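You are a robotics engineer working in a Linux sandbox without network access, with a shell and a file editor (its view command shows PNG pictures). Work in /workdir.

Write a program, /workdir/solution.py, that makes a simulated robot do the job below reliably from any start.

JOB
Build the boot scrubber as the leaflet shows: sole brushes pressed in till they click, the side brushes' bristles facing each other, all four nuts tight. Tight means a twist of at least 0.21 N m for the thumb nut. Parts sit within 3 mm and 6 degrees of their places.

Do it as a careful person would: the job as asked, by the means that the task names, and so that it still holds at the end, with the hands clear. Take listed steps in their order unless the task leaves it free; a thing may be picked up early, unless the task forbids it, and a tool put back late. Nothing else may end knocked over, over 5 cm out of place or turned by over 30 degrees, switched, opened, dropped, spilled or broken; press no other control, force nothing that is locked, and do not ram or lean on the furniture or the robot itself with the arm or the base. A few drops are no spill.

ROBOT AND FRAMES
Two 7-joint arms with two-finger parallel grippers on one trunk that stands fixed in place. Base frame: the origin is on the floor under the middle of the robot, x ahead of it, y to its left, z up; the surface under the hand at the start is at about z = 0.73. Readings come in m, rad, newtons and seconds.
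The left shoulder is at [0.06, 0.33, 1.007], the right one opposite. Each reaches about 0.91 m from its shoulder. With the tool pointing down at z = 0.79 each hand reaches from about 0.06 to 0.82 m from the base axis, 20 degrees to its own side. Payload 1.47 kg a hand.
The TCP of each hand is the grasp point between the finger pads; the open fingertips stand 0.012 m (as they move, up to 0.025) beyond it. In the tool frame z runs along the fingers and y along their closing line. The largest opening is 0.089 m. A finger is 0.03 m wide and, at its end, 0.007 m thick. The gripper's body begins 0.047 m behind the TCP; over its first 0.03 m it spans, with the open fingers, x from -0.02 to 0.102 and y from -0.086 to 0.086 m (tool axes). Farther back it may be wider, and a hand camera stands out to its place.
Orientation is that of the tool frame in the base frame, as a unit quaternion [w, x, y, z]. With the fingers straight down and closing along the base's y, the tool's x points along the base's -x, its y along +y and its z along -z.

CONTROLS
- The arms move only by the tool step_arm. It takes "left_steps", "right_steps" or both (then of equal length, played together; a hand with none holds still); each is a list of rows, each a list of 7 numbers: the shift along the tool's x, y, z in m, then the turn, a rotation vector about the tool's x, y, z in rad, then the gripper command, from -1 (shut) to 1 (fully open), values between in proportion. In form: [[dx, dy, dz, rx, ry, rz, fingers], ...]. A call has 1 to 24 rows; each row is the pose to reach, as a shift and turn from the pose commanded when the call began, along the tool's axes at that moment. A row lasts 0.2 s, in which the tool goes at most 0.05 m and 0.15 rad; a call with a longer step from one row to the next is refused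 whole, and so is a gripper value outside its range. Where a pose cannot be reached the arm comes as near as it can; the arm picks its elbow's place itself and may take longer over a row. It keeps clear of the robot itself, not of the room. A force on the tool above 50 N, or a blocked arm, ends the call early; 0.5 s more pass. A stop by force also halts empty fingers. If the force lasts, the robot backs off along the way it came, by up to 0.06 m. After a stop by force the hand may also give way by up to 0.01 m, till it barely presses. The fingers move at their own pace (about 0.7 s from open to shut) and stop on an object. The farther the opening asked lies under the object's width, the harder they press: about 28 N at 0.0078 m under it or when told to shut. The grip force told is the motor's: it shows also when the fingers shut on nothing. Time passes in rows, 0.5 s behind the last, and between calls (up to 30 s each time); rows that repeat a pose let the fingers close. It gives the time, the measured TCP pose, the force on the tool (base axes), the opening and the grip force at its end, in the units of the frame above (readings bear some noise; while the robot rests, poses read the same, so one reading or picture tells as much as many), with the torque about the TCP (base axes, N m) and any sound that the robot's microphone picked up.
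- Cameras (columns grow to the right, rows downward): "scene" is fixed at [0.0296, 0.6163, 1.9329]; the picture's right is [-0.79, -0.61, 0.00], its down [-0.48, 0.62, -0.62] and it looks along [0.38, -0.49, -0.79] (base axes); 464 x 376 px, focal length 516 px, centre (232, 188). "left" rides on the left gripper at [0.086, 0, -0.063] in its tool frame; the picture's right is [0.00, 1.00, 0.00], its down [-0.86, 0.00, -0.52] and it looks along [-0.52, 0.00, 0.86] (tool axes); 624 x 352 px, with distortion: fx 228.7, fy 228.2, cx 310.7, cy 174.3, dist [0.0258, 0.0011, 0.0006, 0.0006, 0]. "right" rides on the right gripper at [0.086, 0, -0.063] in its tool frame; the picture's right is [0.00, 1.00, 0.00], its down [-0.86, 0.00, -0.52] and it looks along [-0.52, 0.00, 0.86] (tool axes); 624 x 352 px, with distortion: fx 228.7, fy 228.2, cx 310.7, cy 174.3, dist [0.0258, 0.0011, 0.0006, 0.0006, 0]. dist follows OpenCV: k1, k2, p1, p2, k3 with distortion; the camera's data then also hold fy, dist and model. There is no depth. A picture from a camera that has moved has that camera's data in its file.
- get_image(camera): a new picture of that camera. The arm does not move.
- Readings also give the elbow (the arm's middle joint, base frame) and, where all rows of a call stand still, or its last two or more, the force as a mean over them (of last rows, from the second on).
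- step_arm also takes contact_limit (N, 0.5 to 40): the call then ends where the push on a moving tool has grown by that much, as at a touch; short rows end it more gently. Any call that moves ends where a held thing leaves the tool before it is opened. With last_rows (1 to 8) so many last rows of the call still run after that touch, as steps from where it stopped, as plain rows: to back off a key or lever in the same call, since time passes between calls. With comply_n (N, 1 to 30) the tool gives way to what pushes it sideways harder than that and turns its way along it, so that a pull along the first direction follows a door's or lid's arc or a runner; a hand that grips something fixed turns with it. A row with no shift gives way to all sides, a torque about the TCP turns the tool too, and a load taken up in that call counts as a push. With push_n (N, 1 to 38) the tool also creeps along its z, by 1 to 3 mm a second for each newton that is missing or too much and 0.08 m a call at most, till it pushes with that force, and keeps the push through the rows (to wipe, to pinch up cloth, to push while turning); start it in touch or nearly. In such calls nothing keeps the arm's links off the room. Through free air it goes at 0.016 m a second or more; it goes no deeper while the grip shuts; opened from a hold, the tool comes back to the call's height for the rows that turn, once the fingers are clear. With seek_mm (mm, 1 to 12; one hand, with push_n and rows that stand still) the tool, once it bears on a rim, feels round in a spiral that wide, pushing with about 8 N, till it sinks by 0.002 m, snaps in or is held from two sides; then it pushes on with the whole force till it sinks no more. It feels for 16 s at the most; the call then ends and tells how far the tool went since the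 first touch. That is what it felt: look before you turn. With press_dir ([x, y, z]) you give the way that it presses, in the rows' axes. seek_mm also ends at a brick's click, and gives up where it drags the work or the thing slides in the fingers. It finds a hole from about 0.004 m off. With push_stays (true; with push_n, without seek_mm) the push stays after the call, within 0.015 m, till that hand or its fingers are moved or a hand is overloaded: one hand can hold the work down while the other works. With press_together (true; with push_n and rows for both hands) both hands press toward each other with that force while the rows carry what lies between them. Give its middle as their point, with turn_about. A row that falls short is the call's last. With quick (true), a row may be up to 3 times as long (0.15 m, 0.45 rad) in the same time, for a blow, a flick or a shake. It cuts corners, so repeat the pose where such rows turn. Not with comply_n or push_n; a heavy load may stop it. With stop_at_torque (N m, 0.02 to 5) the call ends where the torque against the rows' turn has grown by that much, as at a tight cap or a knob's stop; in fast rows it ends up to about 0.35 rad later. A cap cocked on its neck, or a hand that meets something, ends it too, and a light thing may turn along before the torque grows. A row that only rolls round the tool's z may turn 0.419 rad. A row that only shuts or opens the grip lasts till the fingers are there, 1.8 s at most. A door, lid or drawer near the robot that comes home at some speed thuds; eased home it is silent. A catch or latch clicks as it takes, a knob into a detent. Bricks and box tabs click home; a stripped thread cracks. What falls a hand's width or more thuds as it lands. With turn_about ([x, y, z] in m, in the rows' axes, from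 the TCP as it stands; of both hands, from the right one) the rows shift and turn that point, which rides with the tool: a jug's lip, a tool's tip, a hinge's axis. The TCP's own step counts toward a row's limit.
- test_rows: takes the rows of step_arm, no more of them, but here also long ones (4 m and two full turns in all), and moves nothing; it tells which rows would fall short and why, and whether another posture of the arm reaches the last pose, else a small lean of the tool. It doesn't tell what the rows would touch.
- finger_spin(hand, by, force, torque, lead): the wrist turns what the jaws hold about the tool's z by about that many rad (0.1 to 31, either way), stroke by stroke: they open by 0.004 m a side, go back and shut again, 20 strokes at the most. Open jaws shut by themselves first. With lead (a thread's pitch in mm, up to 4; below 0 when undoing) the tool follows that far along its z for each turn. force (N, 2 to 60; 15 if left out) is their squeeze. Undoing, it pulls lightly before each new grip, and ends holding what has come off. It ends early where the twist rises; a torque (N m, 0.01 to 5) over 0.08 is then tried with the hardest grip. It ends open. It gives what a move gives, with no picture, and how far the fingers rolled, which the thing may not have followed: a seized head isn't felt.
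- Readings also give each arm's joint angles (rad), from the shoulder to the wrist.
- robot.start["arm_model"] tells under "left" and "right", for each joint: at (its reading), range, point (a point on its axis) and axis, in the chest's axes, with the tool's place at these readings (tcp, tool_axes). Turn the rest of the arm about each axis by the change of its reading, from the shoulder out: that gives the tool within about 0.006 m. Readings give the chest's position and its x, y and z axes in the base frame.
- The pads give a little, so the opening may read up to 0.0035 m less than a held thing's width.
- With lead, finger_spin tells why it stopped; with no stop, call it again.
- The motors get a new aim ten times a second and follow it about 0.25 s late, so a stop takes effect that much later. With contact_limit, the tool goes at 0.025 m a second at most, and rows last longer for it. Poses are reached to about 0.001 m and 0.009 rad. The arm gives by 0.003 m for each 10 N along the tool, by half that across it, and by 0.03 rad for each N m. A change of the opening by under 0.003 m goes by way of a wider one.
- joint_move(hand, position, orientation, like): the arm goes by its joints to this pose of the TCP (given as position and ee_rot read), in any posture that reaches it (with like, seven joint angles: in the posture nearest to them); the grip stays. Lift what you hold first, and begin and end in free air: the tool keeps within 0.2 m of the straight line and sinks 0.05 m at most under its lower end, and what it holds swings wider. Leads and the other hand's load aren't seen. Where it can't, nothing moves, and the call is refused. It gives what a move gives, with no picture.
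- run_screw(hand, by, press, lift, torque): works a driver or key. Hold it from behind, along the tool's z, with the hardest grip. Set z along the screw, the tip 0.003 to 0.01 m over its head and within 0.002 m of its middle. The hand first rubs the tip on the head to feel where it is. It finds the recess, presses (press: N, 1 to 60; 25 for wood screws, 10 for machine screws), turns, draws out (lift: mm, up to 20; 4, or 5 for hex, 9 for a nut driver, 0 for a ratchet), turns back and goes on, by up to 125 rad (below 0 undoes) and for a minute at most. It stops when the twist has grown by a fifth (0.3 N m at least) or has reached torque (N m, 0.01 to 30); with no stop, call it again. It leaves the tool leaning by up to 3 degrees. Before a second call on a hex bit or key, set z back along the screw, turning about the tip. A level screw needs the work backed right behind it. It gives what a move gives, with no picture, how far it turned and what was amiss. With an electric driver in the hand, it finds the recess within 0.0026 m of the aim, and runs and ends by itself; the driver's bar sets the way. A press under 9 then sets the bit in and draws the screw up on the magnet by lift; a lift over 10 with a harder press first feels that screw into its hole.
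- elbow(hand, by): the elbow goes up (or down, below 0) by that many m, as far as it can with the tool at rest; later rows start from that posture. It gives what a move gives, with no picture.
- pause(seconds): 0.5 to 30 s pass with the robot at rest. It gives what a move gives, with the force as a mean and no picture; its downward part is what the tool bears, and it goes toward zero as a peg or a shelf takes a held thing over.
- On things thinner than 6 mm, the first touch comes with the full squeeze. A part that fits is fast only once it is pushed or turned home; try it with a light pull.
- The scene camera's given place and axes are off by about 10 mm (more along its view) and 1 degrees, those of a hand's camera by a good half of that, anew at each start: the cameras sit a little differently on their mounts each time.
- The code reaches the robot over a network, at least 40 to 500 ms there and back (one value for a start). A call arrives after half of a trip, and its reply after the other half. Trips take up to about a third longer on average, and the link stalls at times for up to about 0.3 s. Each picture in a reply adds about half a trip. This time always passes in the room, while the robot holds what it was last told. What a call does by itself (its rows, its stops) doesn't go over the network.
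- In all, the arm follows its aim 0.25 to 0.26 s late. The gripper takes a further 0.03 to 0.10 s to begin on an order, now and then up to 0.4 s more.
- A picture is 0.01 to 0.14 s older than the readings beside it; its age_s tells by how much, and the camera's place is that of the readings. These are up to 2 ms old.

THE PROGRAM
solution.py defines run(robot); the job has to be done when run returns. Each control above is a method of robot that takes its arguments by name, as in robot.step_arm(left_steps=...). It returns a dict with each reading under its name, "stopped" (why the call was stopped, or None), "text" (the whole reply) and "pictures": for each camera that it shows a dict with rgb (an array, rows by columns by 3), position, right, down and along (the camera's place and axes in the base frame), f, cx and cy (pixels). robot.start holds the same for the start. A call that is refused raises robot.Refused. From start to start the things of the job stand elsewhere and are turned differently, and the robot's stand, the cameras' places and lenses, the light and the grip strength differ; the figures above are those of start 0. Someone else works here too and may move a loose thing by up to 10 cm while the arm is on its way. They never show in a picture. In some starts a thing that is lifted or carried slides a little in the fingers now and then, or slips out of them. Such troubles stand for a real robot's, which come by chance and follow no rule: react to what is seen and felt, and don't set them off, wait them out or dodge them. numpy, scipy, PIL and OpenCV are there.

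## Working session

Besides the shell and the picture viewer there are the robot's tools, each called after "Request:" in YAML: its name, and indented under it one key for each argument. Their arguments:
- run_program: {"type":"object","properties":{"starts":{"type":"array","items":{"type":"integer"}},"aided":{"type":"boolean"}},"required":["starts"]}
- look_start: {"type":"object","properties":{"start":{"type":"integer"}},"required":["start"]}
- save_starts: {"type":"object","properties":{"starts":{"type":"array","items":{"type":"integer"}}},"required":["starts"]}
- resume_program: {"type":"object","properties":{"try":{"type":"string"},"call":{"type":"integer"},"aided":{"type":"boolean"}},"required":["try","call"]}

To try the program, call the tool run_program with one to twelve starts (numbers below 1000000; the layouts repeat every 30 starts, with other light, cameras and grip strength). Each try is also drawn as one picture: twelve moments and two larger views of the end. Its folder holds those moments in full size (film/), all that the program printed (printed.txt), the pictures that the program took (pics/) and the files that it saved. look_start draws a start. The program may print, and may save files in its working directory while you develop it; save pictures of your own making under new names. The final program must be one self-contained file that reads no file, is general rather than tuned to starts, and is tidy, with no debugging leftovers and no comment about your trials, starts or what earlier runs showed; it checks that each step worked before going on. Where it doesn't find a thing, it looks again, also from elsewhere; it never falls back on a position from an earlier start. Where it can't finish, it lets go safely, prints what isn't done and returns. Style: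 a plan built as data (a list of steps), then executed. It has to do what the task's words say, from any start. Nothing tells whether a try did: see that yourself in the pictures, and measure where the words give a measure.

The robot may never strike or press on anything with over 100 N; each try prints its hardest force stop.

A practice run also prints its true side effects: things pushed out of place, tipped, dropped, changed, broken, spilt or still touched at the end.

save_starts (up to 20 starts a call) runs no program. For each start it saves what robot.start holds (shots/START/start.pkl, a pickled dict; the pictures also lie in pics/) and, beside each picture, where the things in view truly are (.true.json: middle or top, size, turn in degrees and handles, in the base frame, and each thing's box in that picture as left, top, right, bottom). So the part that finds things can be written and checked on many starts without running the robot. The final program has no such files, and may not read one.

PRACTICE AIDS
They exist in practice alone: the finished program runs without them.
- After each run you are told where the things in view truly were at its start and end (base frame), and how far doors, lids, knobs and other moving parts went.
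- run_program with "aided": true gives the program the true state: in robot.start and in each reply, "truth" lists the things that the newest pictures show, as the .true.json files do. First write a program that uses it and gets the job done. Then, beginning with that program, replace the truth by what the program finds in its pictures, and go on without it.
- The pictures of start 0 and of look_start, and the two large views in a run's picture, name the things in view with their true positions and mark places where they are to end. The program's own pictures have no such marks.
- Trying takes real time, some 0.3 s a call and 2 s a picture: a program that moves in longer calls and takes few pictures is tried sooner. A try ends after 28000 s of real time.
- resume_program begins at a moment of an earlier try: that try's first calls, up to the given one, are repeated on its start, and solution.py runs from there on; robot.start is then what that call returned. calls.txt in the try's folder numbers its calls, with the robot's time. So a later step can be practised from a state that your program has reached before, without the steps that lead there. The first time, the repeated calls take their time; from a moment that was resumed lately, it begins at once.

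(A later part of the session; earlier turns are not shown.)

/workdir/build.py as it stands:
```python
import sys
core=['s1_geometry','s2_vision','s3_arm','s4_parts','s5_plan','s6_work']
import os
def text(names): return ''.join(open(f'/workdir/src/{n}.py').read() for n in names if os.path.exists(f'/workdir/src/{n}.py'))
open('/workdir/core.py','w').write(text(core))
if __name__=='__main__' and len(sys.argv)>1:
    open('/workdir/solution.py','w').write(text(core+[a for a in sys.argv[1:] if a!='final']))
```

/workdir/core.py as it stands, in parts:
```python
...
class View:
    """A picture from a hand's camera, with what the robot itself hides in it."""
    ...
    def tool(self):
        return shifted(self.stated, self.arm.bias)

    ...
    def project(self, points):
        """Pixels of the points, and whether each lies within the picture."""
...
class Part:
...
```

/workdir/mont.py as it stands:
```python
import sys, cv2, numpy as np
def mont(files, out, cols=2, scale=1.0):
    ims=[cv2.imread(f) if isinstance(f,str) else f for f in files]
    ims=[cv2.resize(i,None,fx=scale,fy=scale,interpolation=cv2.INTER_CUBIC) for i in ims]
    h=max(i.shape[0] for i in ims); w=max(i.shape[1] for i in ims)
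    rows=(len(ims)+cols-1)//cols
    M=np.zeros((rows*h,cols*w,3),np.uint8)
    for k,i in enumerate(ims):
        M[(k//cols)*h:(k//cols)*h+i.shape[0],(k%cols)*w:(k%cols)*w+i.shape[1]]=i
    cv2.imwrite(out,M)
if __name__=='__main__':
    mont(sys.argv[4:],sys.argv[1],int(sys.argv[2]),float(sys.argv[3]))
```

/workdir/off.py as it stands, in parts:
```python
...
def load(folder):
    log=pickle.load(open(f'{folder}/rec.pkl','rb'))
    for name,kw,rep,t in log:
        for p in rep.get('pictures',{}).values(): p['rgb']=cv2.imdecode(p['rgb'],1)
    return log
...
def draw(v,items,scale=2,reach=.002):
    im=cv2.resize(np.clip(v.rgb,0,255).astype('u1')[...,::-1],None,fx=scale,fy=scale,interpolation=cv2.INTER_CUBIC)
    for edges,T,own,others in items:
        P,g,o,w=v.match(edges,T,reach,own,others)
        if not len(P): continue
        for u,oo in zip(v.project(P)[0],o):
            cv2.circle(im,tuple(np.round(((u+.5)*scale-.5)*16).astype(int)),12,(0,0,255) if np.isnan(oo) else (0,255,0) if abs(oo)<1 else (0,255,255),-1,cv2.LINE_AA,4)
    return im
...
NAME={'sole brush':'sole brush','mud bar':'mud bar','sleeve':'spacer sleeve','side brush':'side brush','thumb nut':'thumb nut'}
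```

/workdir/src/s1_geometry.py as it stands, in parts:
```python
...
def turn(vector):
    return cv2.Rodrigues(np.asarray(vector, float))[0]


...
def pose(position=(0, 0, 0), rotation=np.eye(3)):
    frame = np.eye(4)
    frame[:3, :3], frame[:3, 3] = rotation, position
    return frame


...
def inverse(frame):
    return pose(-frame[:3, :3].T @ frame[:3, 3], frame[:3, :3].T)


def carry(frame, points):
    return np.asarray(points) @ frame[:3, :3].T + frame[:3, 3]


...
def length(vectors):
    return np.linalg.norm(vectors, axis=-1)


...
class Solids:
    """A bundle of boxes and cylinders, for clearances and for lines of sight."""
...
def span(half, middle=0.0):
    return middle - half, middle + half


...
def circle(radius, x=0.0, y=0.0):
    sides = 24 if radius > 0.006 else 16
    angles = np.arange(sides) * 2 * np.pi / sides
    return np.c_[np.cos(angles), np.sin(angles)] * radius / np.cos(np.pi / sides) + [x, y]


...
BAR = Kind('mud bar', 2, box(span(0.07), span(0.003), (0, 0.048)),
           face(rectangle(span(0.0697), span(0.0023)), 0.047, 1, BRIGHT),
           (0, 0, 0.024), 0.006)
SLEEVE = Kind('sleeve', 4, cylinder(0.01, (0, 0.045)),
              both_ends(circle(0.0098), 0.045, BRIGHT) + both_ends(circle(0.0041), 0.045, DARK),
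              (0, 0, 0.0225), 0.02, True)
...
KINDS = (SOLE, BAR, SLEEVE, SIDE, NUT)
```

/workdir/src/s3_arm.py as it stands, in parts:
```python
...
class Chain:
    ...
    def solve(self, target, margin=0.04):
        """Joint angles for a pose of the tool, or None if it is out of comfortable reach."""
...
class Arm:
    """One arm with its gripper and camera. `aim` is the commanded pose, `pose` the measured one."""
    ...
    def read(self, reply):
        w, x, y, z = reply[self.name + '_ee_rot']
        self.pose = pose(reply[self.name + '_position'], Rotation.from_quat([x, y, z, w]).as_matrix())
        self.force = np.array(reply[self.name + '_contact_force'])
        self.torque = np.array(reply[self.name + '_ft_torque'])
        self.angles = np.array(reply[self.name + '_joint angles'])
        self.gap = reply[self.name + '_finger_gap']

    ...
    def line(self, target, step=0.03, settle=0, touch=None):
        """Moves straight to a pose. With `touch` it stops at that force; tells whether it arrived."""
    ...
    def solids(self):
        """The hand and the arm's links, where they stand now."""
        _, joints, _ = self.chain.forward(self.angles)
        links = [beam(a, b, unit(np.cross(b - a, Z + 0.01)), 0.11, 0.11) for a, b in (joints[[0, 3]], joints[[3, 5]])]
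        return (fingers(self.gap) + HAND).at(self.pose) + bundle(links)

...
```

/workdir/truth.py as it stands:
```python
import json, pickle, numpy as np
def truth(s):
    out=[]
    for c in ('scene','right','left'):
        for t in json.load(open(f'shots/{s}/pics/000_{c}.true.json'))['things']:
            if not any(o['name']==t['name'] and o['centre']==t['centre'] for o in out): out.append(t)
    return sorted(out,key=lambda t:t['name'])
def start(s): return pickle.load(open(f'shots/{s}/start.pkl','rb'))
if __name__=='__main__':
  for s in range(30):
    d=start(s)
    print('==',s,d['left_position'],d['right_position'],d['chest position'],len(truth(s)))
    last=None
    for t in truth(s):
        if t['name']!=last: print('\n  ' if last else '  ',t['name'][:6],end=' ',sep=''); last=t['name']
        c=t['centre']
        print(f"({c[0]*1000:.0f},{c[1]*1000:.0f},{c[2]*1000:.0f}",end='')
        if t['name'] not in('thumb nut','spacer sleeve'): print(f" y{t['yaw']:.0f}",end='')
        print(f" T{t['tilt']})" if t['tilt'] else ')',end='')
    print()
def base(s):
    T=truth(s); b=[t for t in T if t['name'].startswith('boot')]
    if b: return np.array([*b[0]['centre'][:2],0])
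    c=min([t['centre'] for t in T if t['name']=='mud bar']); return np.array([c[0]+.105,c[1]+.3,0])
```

View /workdir/runs/009_start12/film.png

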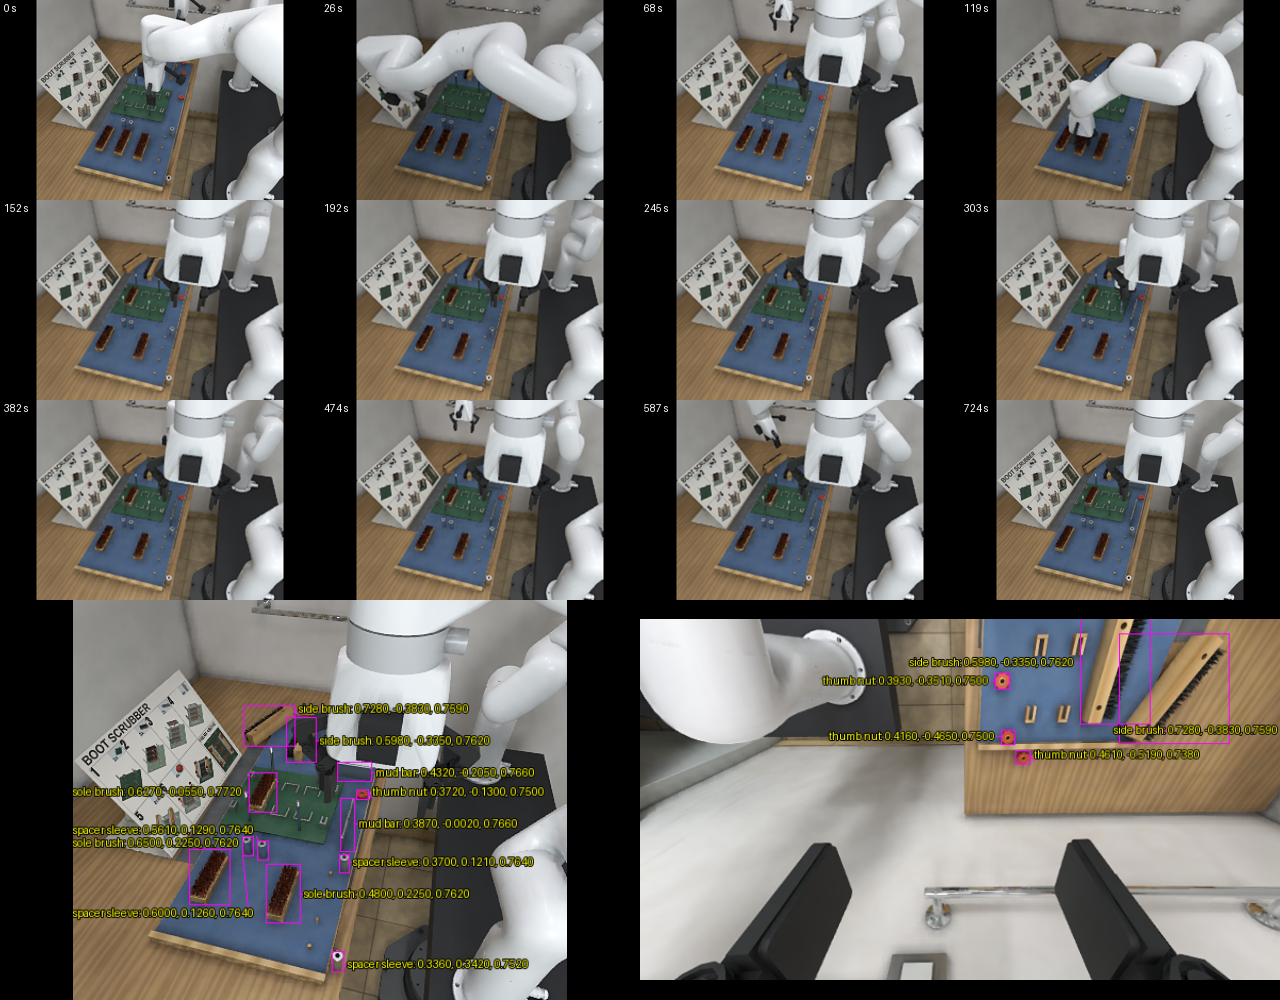

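```bash
cd /workdir; cat > rep.py <<'E'
"""replay helpers for executor logs"""
from off import *
KIND={k.name:k for k in KINDS}
def unpart(p): return None if p is None else Part(KIND[p[1]],p[2],p[3])
def events(folder):
    """yields (n, name, args, state, views so far)"""
    log=pickle.load(open(f'{folder}/rec.pkl','rb'))
    class R: start=log[0][2]
    arms=[Arm(R,n) for n in ('left','right')]; views=[]; n=0; out=[]
    for name,kw,rep,t in log:
        if name=='note':
            st=kw[2]
            for a,s in zip(arms,st['arms']): a.mount,a.bias,a.gain=s['mount'],s['bias'],s['gain']
            out.append((n,kw[0],kw[1],st,len(views))); continue
        if name!='start': n+=1
        if 'left_position' in rep:
            for a in arms: a.read(rep)
        for a in arms:
            if a.name in rep['pictures']:
                p=dict(rep['pictures'][a.name]); p['rgb']=cv2.imdecode(p['rgb'],1)
                v=View(a,p,arms[0].solids()+arms[1].solids()); v.raw=v.raw.astype('u1'); v.truth=rep.get('truth'); v.n=n; v.gap=a.gap; v.read=a.pose; views.append(v)
    return out,views,arms
View.rgb=property(lambda v:v.raw*v.arm.gain)
_col=View.colours
def colours(self,pixels):
    return cv2.remap(self.raw.astype('f4') if self.raw.dtype==np.uint8 else self.raw,pixels.astype(np.float32),None,cv2.INTER_LINEAR,borderMode=cv2.BORDER_REPLICATE)*self.arm.gain
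View.colours=colours
def true_of(v,kind,near):
    c=[t for t in v.truth or [] if t['name']==NAME[kind.name]]
    return min(c,key=lambda t:length(near-t['centre'])) if c else None
def regards(folder):
    ev,views,arms=events(folder); first=None
    for n,name,args,st,k in ev:
        if name=='<take': first=[unpart(a['held']) for a in st['arms'] if a['held']][0]
        if name=='<regard': yield views[k-1],first,[unpart(a['held']) for a in st['arms'] if a['held']][0],st
E
python - <<'E'
from rep import *
ims=[]
for f,ns in (('runs/009_start12',(48,50,66,68)),('runs/009_start13',None)):
  for v,first,held,st in regards(f):
    P=Part(first.kind,v.tool@first.pose); t=true_of(v,first.kind,P.middle)
    e=v.tool[:3,:3].T@(t['centre']-P.middle)*1e3
    if f.endswith('13') or v.n<100: print(v.n,first.kind.name,'true-first',e.round(1),'held-first',((held.middle-first.middle)*1e3).round(1),round(held.score,2),t['tilt'])
    if (ns and v.n in ns) or (not ns and first.kind is SLEEVE): ims.append(draw(v,[(first.kind.edges,P.pose,first.kind.solids,Solids())],1))
mont(ims[:6],'v/a.png',2,1.3)
E
```

```text
48 sole brush true-first [-1.2  0.5  0.7] held-first [-0.6 -0.2 -0.1] 0.49 0
50 sole brush true-first [-0.9  0.7  0.5] held-first [-0.6 -0.2 -0.1] 0.44 0
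66 mud bar true-first [-2.4 -0.1 -0.4] held-first [-0.  -0.4 -0.1] 0.53 0
68 mud bar true-first [-2.  -0.5 -0.5] held-first [ 2.6  0.6 -8.8] 0.69 0
73 mud bar true-first [-2.2 -0.2 -0.6] held-first [ 2.7  0.8 -9. ] 0.65 6
77 mud bar true-first [-2.5  0.3  0.1] held-first [ 2.8  0.9 -9. ] 0.68 6
80 mud bar true-first [-2.9  0.4 -0.2] held-first [ 2.9  1.  -9. ] 0.68 5
83 mud bar true-first [-1.7  0.2 -0.5] held-first [ 2.9  1.  -9. ] 0.68 5
86 mud bar true-first [-2.4  0.3  0.2] held-first [ 2.8  1.  -9.1] 0.69 6
90 mud bar true-first [-1.7 -0.4 -0.1] held-first [ 2.9  1.  -9. ] 0.54 6
92 mud bar true-first [-1.7  0.4  0.1] held-first [ 2.7  1.  -9. ] 0.2 6
48 sole brush true-first [-1.   0.3 -0. ] held-first [-0.4 -0.1  0. ] 0.51 0
50 sole brush true-first [-1.5  0.1  0.5] held-first [-0.2 -0.2 -0. ] 0.44 0
66 mud bar true-first [-0.8 -0.3 -0.5] held-first [  7.8   0.  -11. ] 0.64 0
68 mud bar true-first [-1.2  0.4 -0.2] held-first [  7.9  -0.  -11. ] 0.68 6
73 mud bar true-first [-0.8 -0.   0. ] held-first [  8.5  -0.  -11. ] 0.65 8
78 mud bar true-first [-1.5  0.2 -0.4] held-first [  8.6  -0.  -11. ] 0.63 8
83 mud bar true-first [-0.8 -0.4 -0.3] held-first [  8.7   0.  -10.9] 0.64 9
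88 mud bar true-first [-1.7  0.2  0.1] held-first [  8.8  -0.  -10.9] 0.65 9
93 mud bar true-first [-1.  -0.4 -0. ] held-first [  8.9  -0.  -10.9] 0.65 9
99 mud bar true-first [-1.3  0.1 -0.2] held-first [  8.8   0.1 -10.9] 0.5 9
101 mud bar true-first [-0.9 -0.3 -0. ] held-first [-0.7 -0.7 -0.4] 0.71 9
138 mud bar true-first [-1.1 -0.5 -0.2] held-first [  8.   -0.  -11.1] 0.64 0
140 mud bar true-first [-1.4  0.1 -0.1] held-first [  8.   -0.  -11.1] 0.71 6
145 mud bar true-first [-1.   0.3  0.2] held-first [  8.3  -0.1 -11.2] 0.65 8
150 mud bar true-first [-1.2 -0.2  0. ] held-first [  8.4   0.  -11.4] 0.67 8
155 mud bar true-first [-1.2 -0.5 -0.5] held-first [  8.2   0.1 -11.6] 0.69 7
159 mud bar true-first [-1.  -0.4  0.5] held-first [  8.1   0.1 -11.8] 0.7 7
163 mud bar true-first [-1.5 -0.4 -0.5] held-first [  8.1   0.1 -11.8] 0.68 7
168 mud bar true-first [-0.8 -0.7 -0.4] held-first [  8.1   0.1 -11.8] 0.6 7
170 mud bar true-first [-1.5  0.1  0.2] held-first [  8.1   0.1 -11.8] 0.46 7
238 mud bar true-first [-0.8  0.   0.2] held-first [-0.1 -0.6 -0.2] 0.47 0
240 mud bar true-first [-0.7  0.4 -0.1] held-first [-0.1 -0.7 -0.5] 0.58 0
256 sleeve true-first [-0.1  0.2 -0.6] held-first [-0.1  0.  -0.3] 0.67 0
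258 sleeve true-first [-0.2  0.1  0.2] held-first [ 0.1  0.  -0.5] 0.68 0
```

View /workdir/v/a.png

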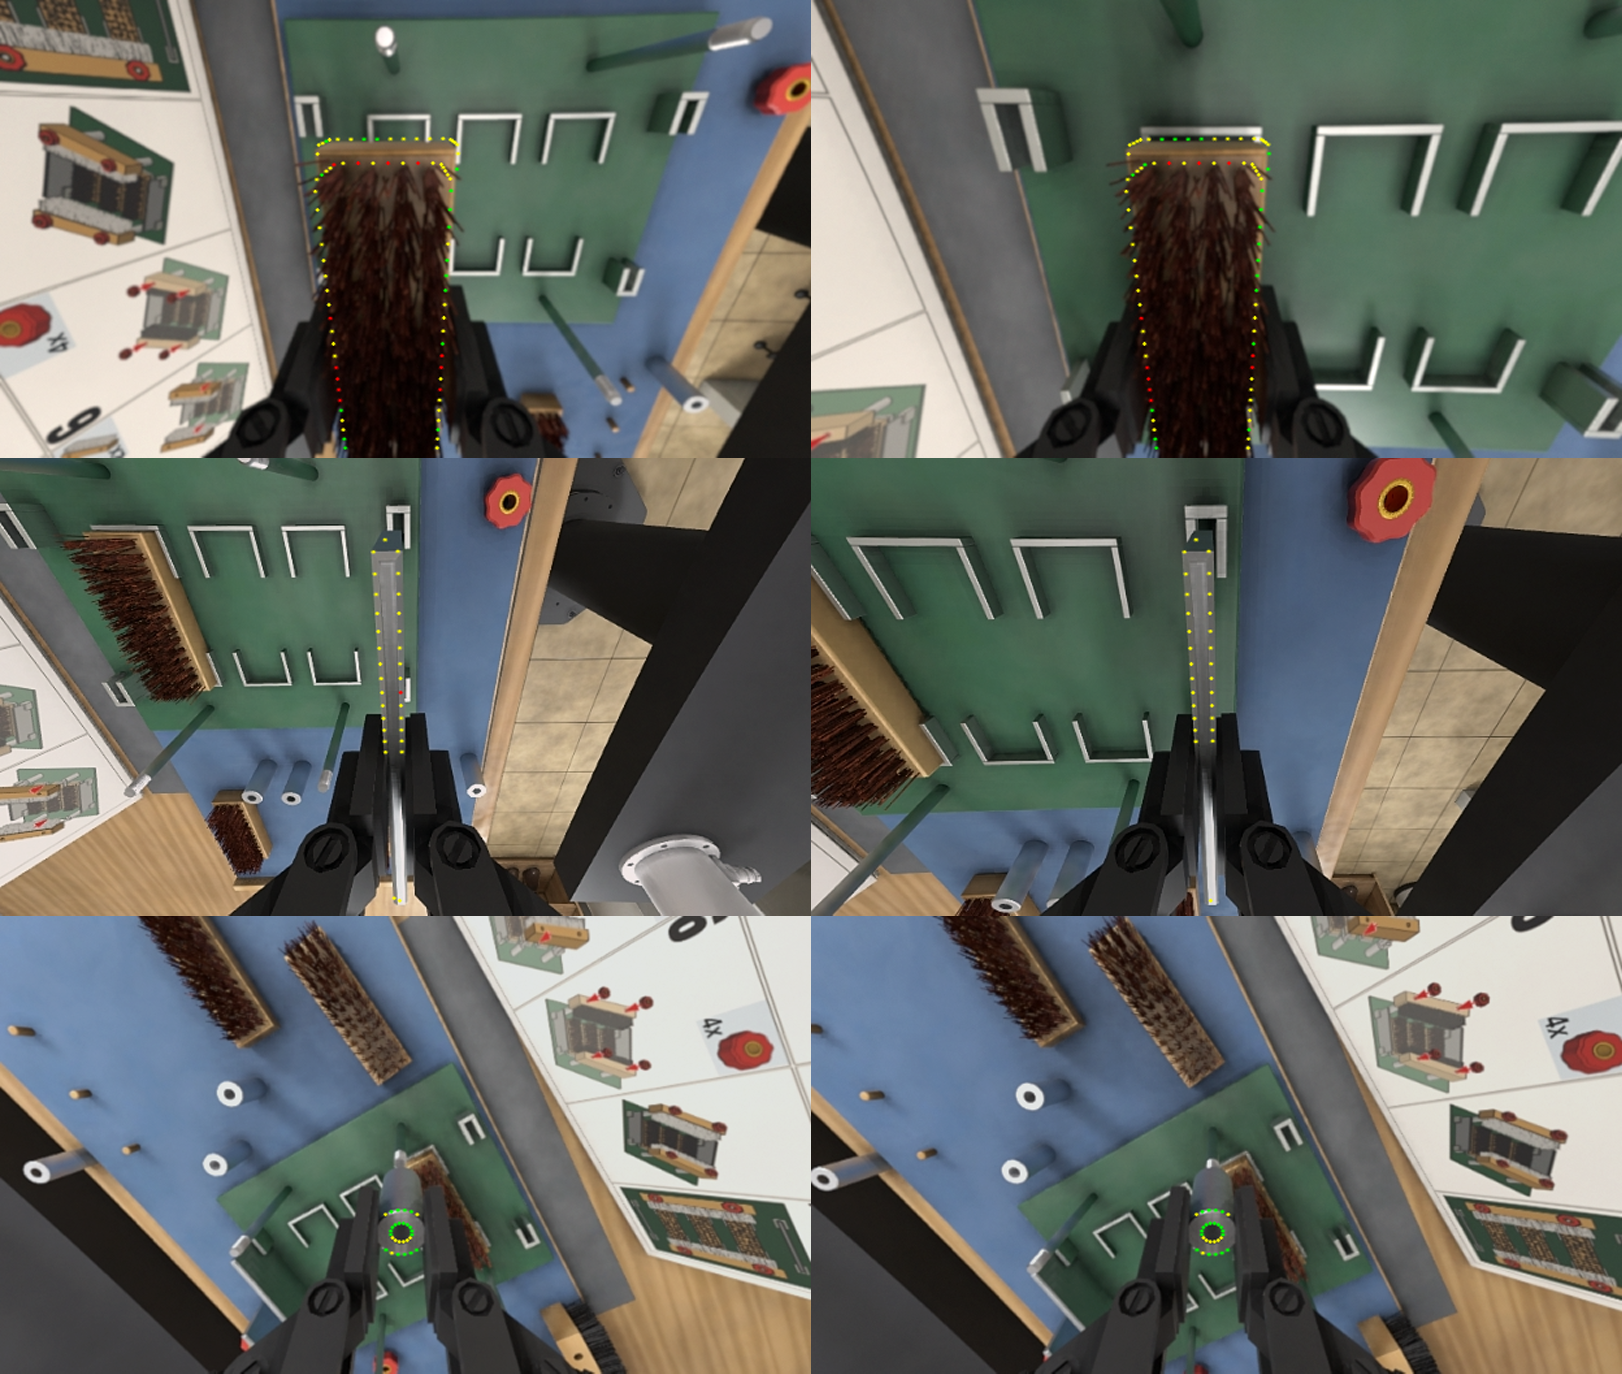

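```bash
cd /workdir; python - <<'E'
from rep import *
ims=[]
def lines(v,P,segs,half,size=520):
    u,ok=v.project(P[None]); u=u[0]; r=half*v.focal[0]/carry(inverse(v.camera),P)[2]; k=size/2/r
    M=np.array([[k,0,size/2-k*u[0]],[0,k,size/2-k*u[1]]]); im=cv2.warpAffine(bgr(v.rgb*1.3),M,(size,size),flags=cv2.INTER_CUBIC)
    for pts in segs:
        for q in v.project(pts)[0]@M[:,:2].T+M[:,2]: cv2.circle(im,tuple(np.round(q*16).astype(int)),30,(255,0,255),-1,cv2.LINE_AA,4)
    return im
for f,n,dx in (('runs/009_start12',66,-2.2),('runs/009_start13',240,-1.0),('runs/009_start13',66,-1.1),('runs/009_start12',48,-1.05),('runs/009_start13',50,-1.2)):
  for v,first,held,st in regards(f):
    if v.n==n:
        F=v.tool@pose([dx/1e3,0,0])@first.pose; s=np.sign(F[:3,0]@v.tool[:3,0])
        if first.kind is BAR: c=np.array([[s*.07,y,z] for y in span(.003) for z in (0,.046,.048)]+[[s*x,y,.046] for x in(.06,.065) for y in span(.003)]); ims.append(lines(v,carry(F,[s*.068,0,.04]),[carry(F,c)],.012))
        else: c=np.array([[s*.06,y,z] for y in (-.018,-.009,0,.009,.018) for z in (0,.018)]); ims.append(lines(v,carry(F,[s*.06,0,.012]),[carry(F,c)],.025))
ev,views,arms=events('runs/009_start12')
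v=[v for v in views if v.n==60][0]; t=true_of(v,BAR,np.array([.46,-.355,.766])); print(t)
F=pose(np.array(t['centre'])-[0,0,.024],turn(np.pi/2*Z)); s=np.sign(F[:3,0]@v.tool[:3,0])
c=np.array([[s*.07,y,z] for y in span(.003) for z in (0,.046)]); ims.append(lines(v,carry(F,[s*.068,0,.04]),[carry(F,c)],.02))
mont(ims,'v/a.png',3,1)
E
```

```text
{'name': 'mud bar', 'centre': [0.46, -0.355, 0.766], 'size': [0.14, 0.006, 0.048], 'yaw': -90.0, 'tilt': 0, 'foot_top_z': [0.742, 0.79]}
```

View /workdir/v/a.png

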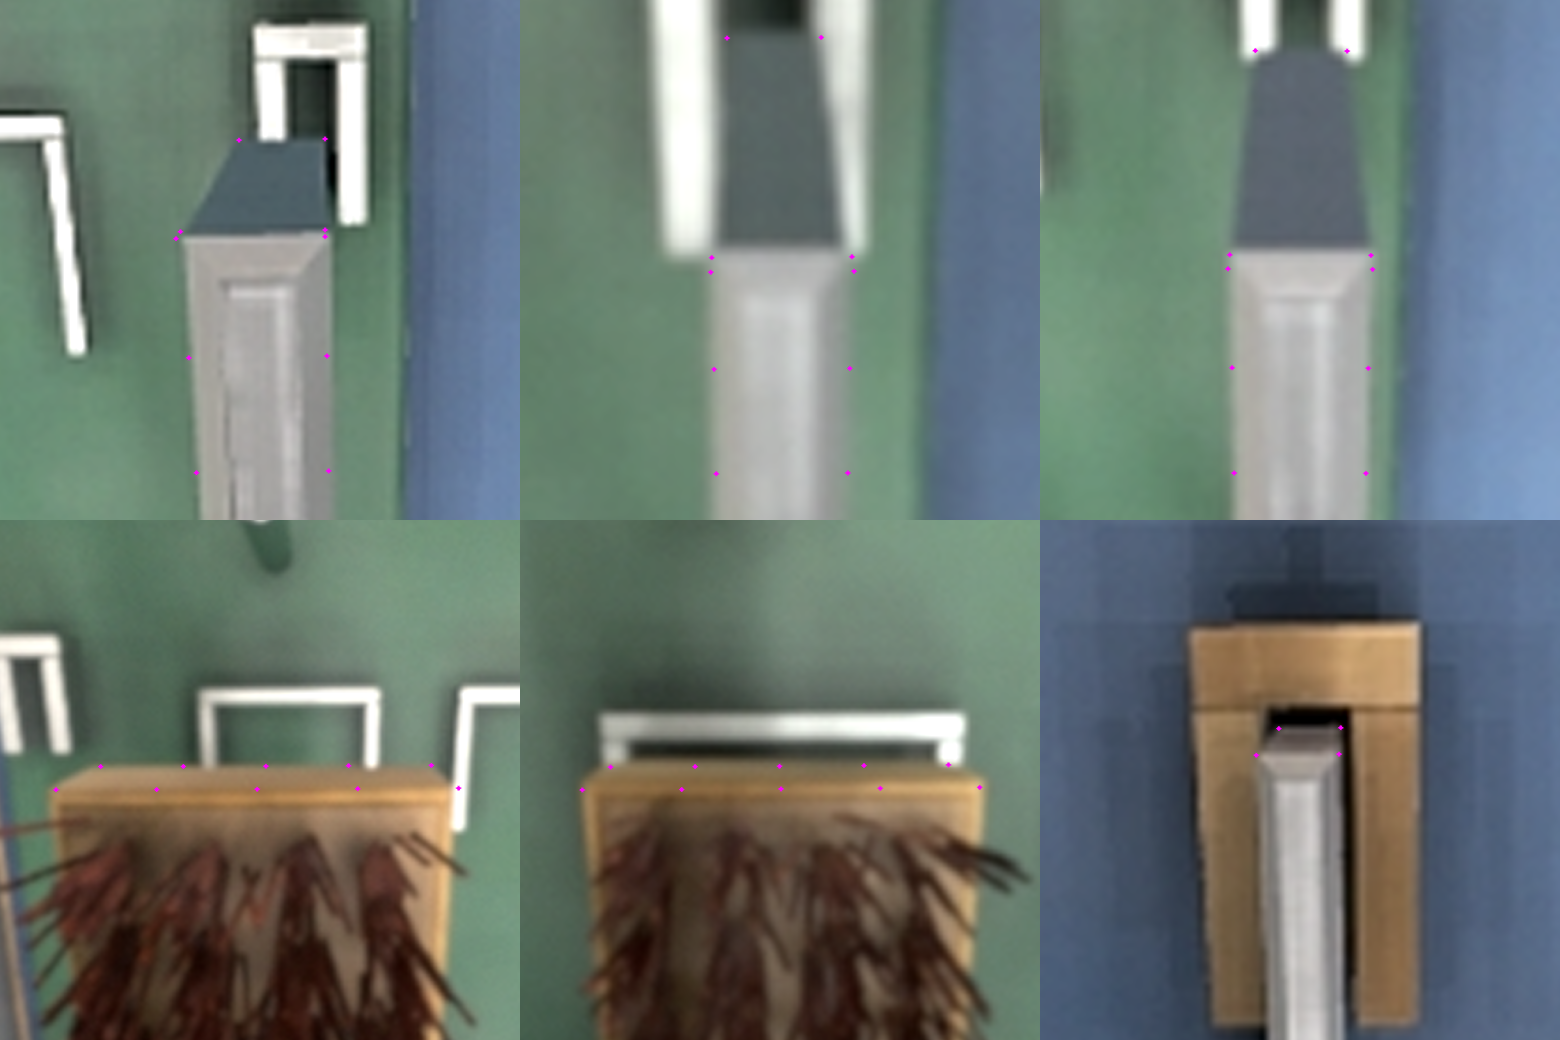

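```bash
cd /workdir; ls runs/009_start12/film | head -20; python - <<'E'
import cv2,numpy as np
from truth import *
from mont import mont
ims=[]
for s in (12,22,16,8):
    c=start(s)['pictures']['scene']; B=base(s); im=cv2.resize(c['rgb'][...,::-1].copy(),None,fx=2,fy=2,interpolation=cv2.INTER_CUBIC)
    def pr(P):
        Q=(np.array(P)-c['position'])@np.c_[c['right'],c['down'],c['along']]; return tuple(np.round(2*(Q[:2]/Q[2]*c['f']+[c['cx'],c['cy']])).astype(int))
    for z in (.73,.9,1.0,1.1,1.2): cv2.line(im,pr([B[0]-.6,B[1]-.62,z]),pr([B[0]+.6,B[1]-.62,z]),(0,0,255),1)
    ims.append(im[:400])
mont(ims,'v/a.png',2,1)
E
```

```text
00_0s.png
01_26s.png
02_68s.png
03_119s.png
04_152s.png
05_192s.png
06_245s.png
07_303s.png
08_382s.png
09_474s.png
10_587s.png
11_724s.png
```

View /workdir/v/a.png

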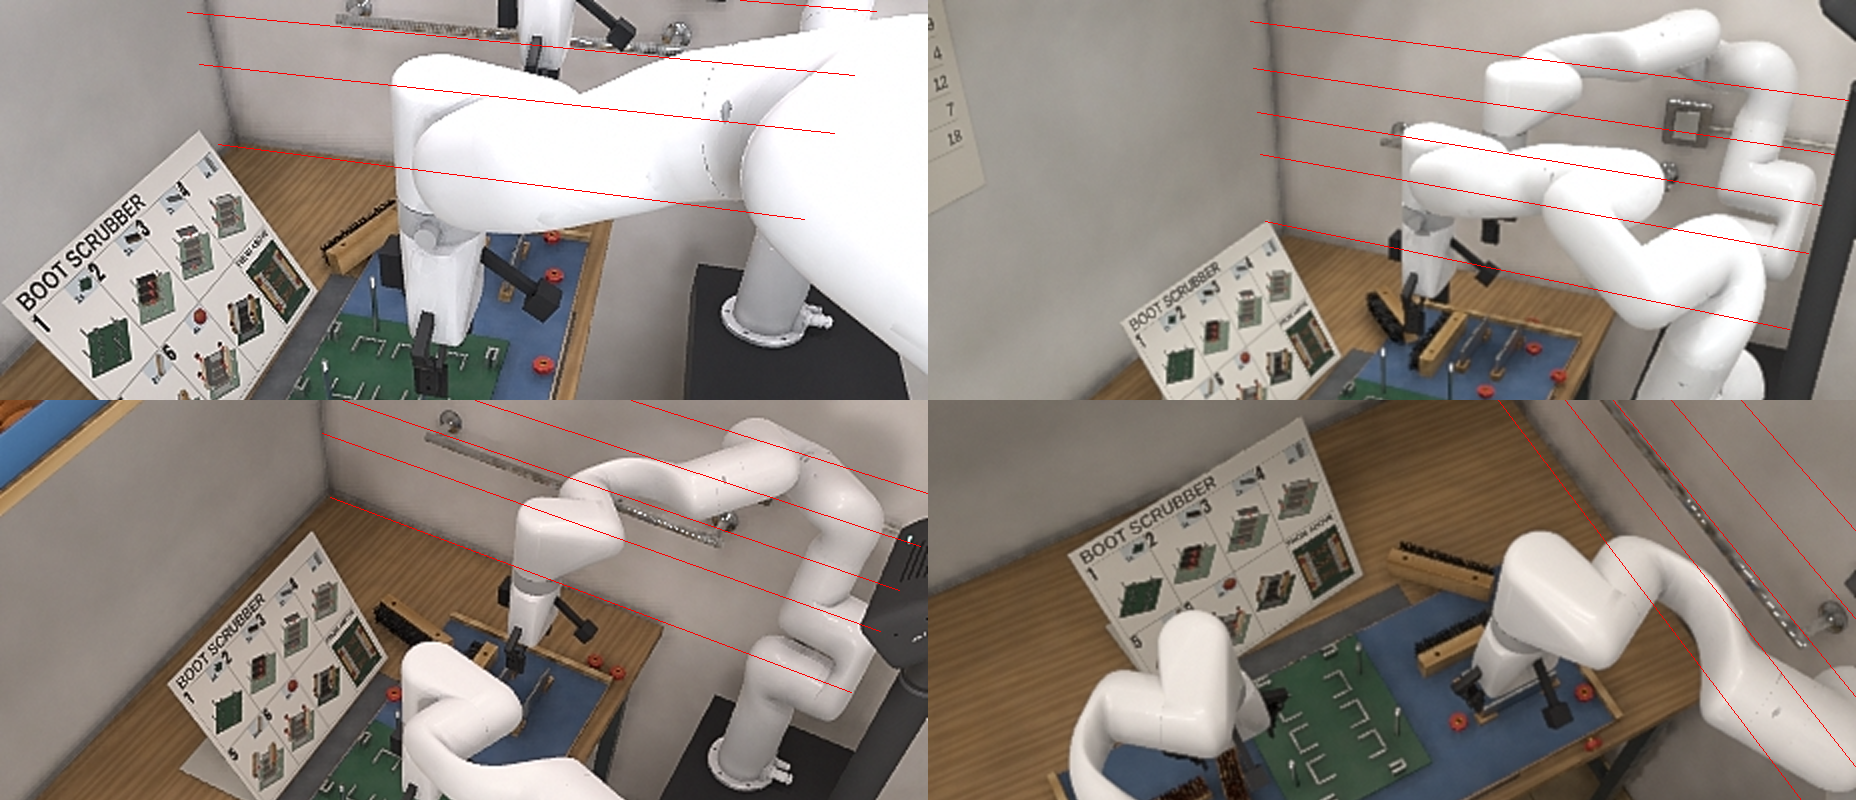

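```bash
cd /workdir; python - <<'E'
import numpy as np
from truth import *
def tri(obs):
    A=np.zeros((3,3));b=np.zeros(3);R=[]
    for s,u,v in obs:
        c=start(s)['pictures']['scene']; d=np.array(c['along'])+np.array(c['right'])*(u/2-c['cx'])/c['f']+np.array(c['down'])*(v/2-c['cy'])/c['f']; d/=np.linalg.norm(d)
        p=np.array(c['position'])-base(s); M=np.eye(3)-np.outer(d,d); A+=M; b+=M@p; R.append((M,p))
    x=np.linalg.solve(A,b); return x.round(3),[round(float(np.linalg.norm(M@(x-p))),3) for M,p in R]
print('flange',tri([(16,727,121),(8,901,217),(12,676,36),(22,735,174)]))
print('rail end',tri([(16,720,145),(8,875,244),(12,690,52)]))
print('far flange',tri([(16,451,20),(12,360,4),(22,473,131)]))
print('far end',tri([(16,426,36),(12,337,19),(22,453,142)]))
print('corner',tri([(16,330,96),(12,232,145),(22,350,222)]))
print('front corner',tri([(16,663,226),(12,615,218),(22,688,292)]))
E
```

```text
flange (array([-0.295, -0.639,  1.018]), [0.017, 0.015, 0.018, 0.018])
rail end (array([-0.312, -0.563,  1.034]), [0.023, 0.017, 0.023])
far flange (array([ 0.26 , -0.622,  1.03 ]), [0.025, 0.015, 0.024])
far end (array([ 0.284, -0.568,  1.021]), [0.026, 0.014, 0.023])
corner (array([ 0.574, -0.615,  0.738]), [0.021, 0.01, 0.011])
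front corner (array([-0.241, -0.597,  0.726]), [0.028, 0.032, 0.02])
```

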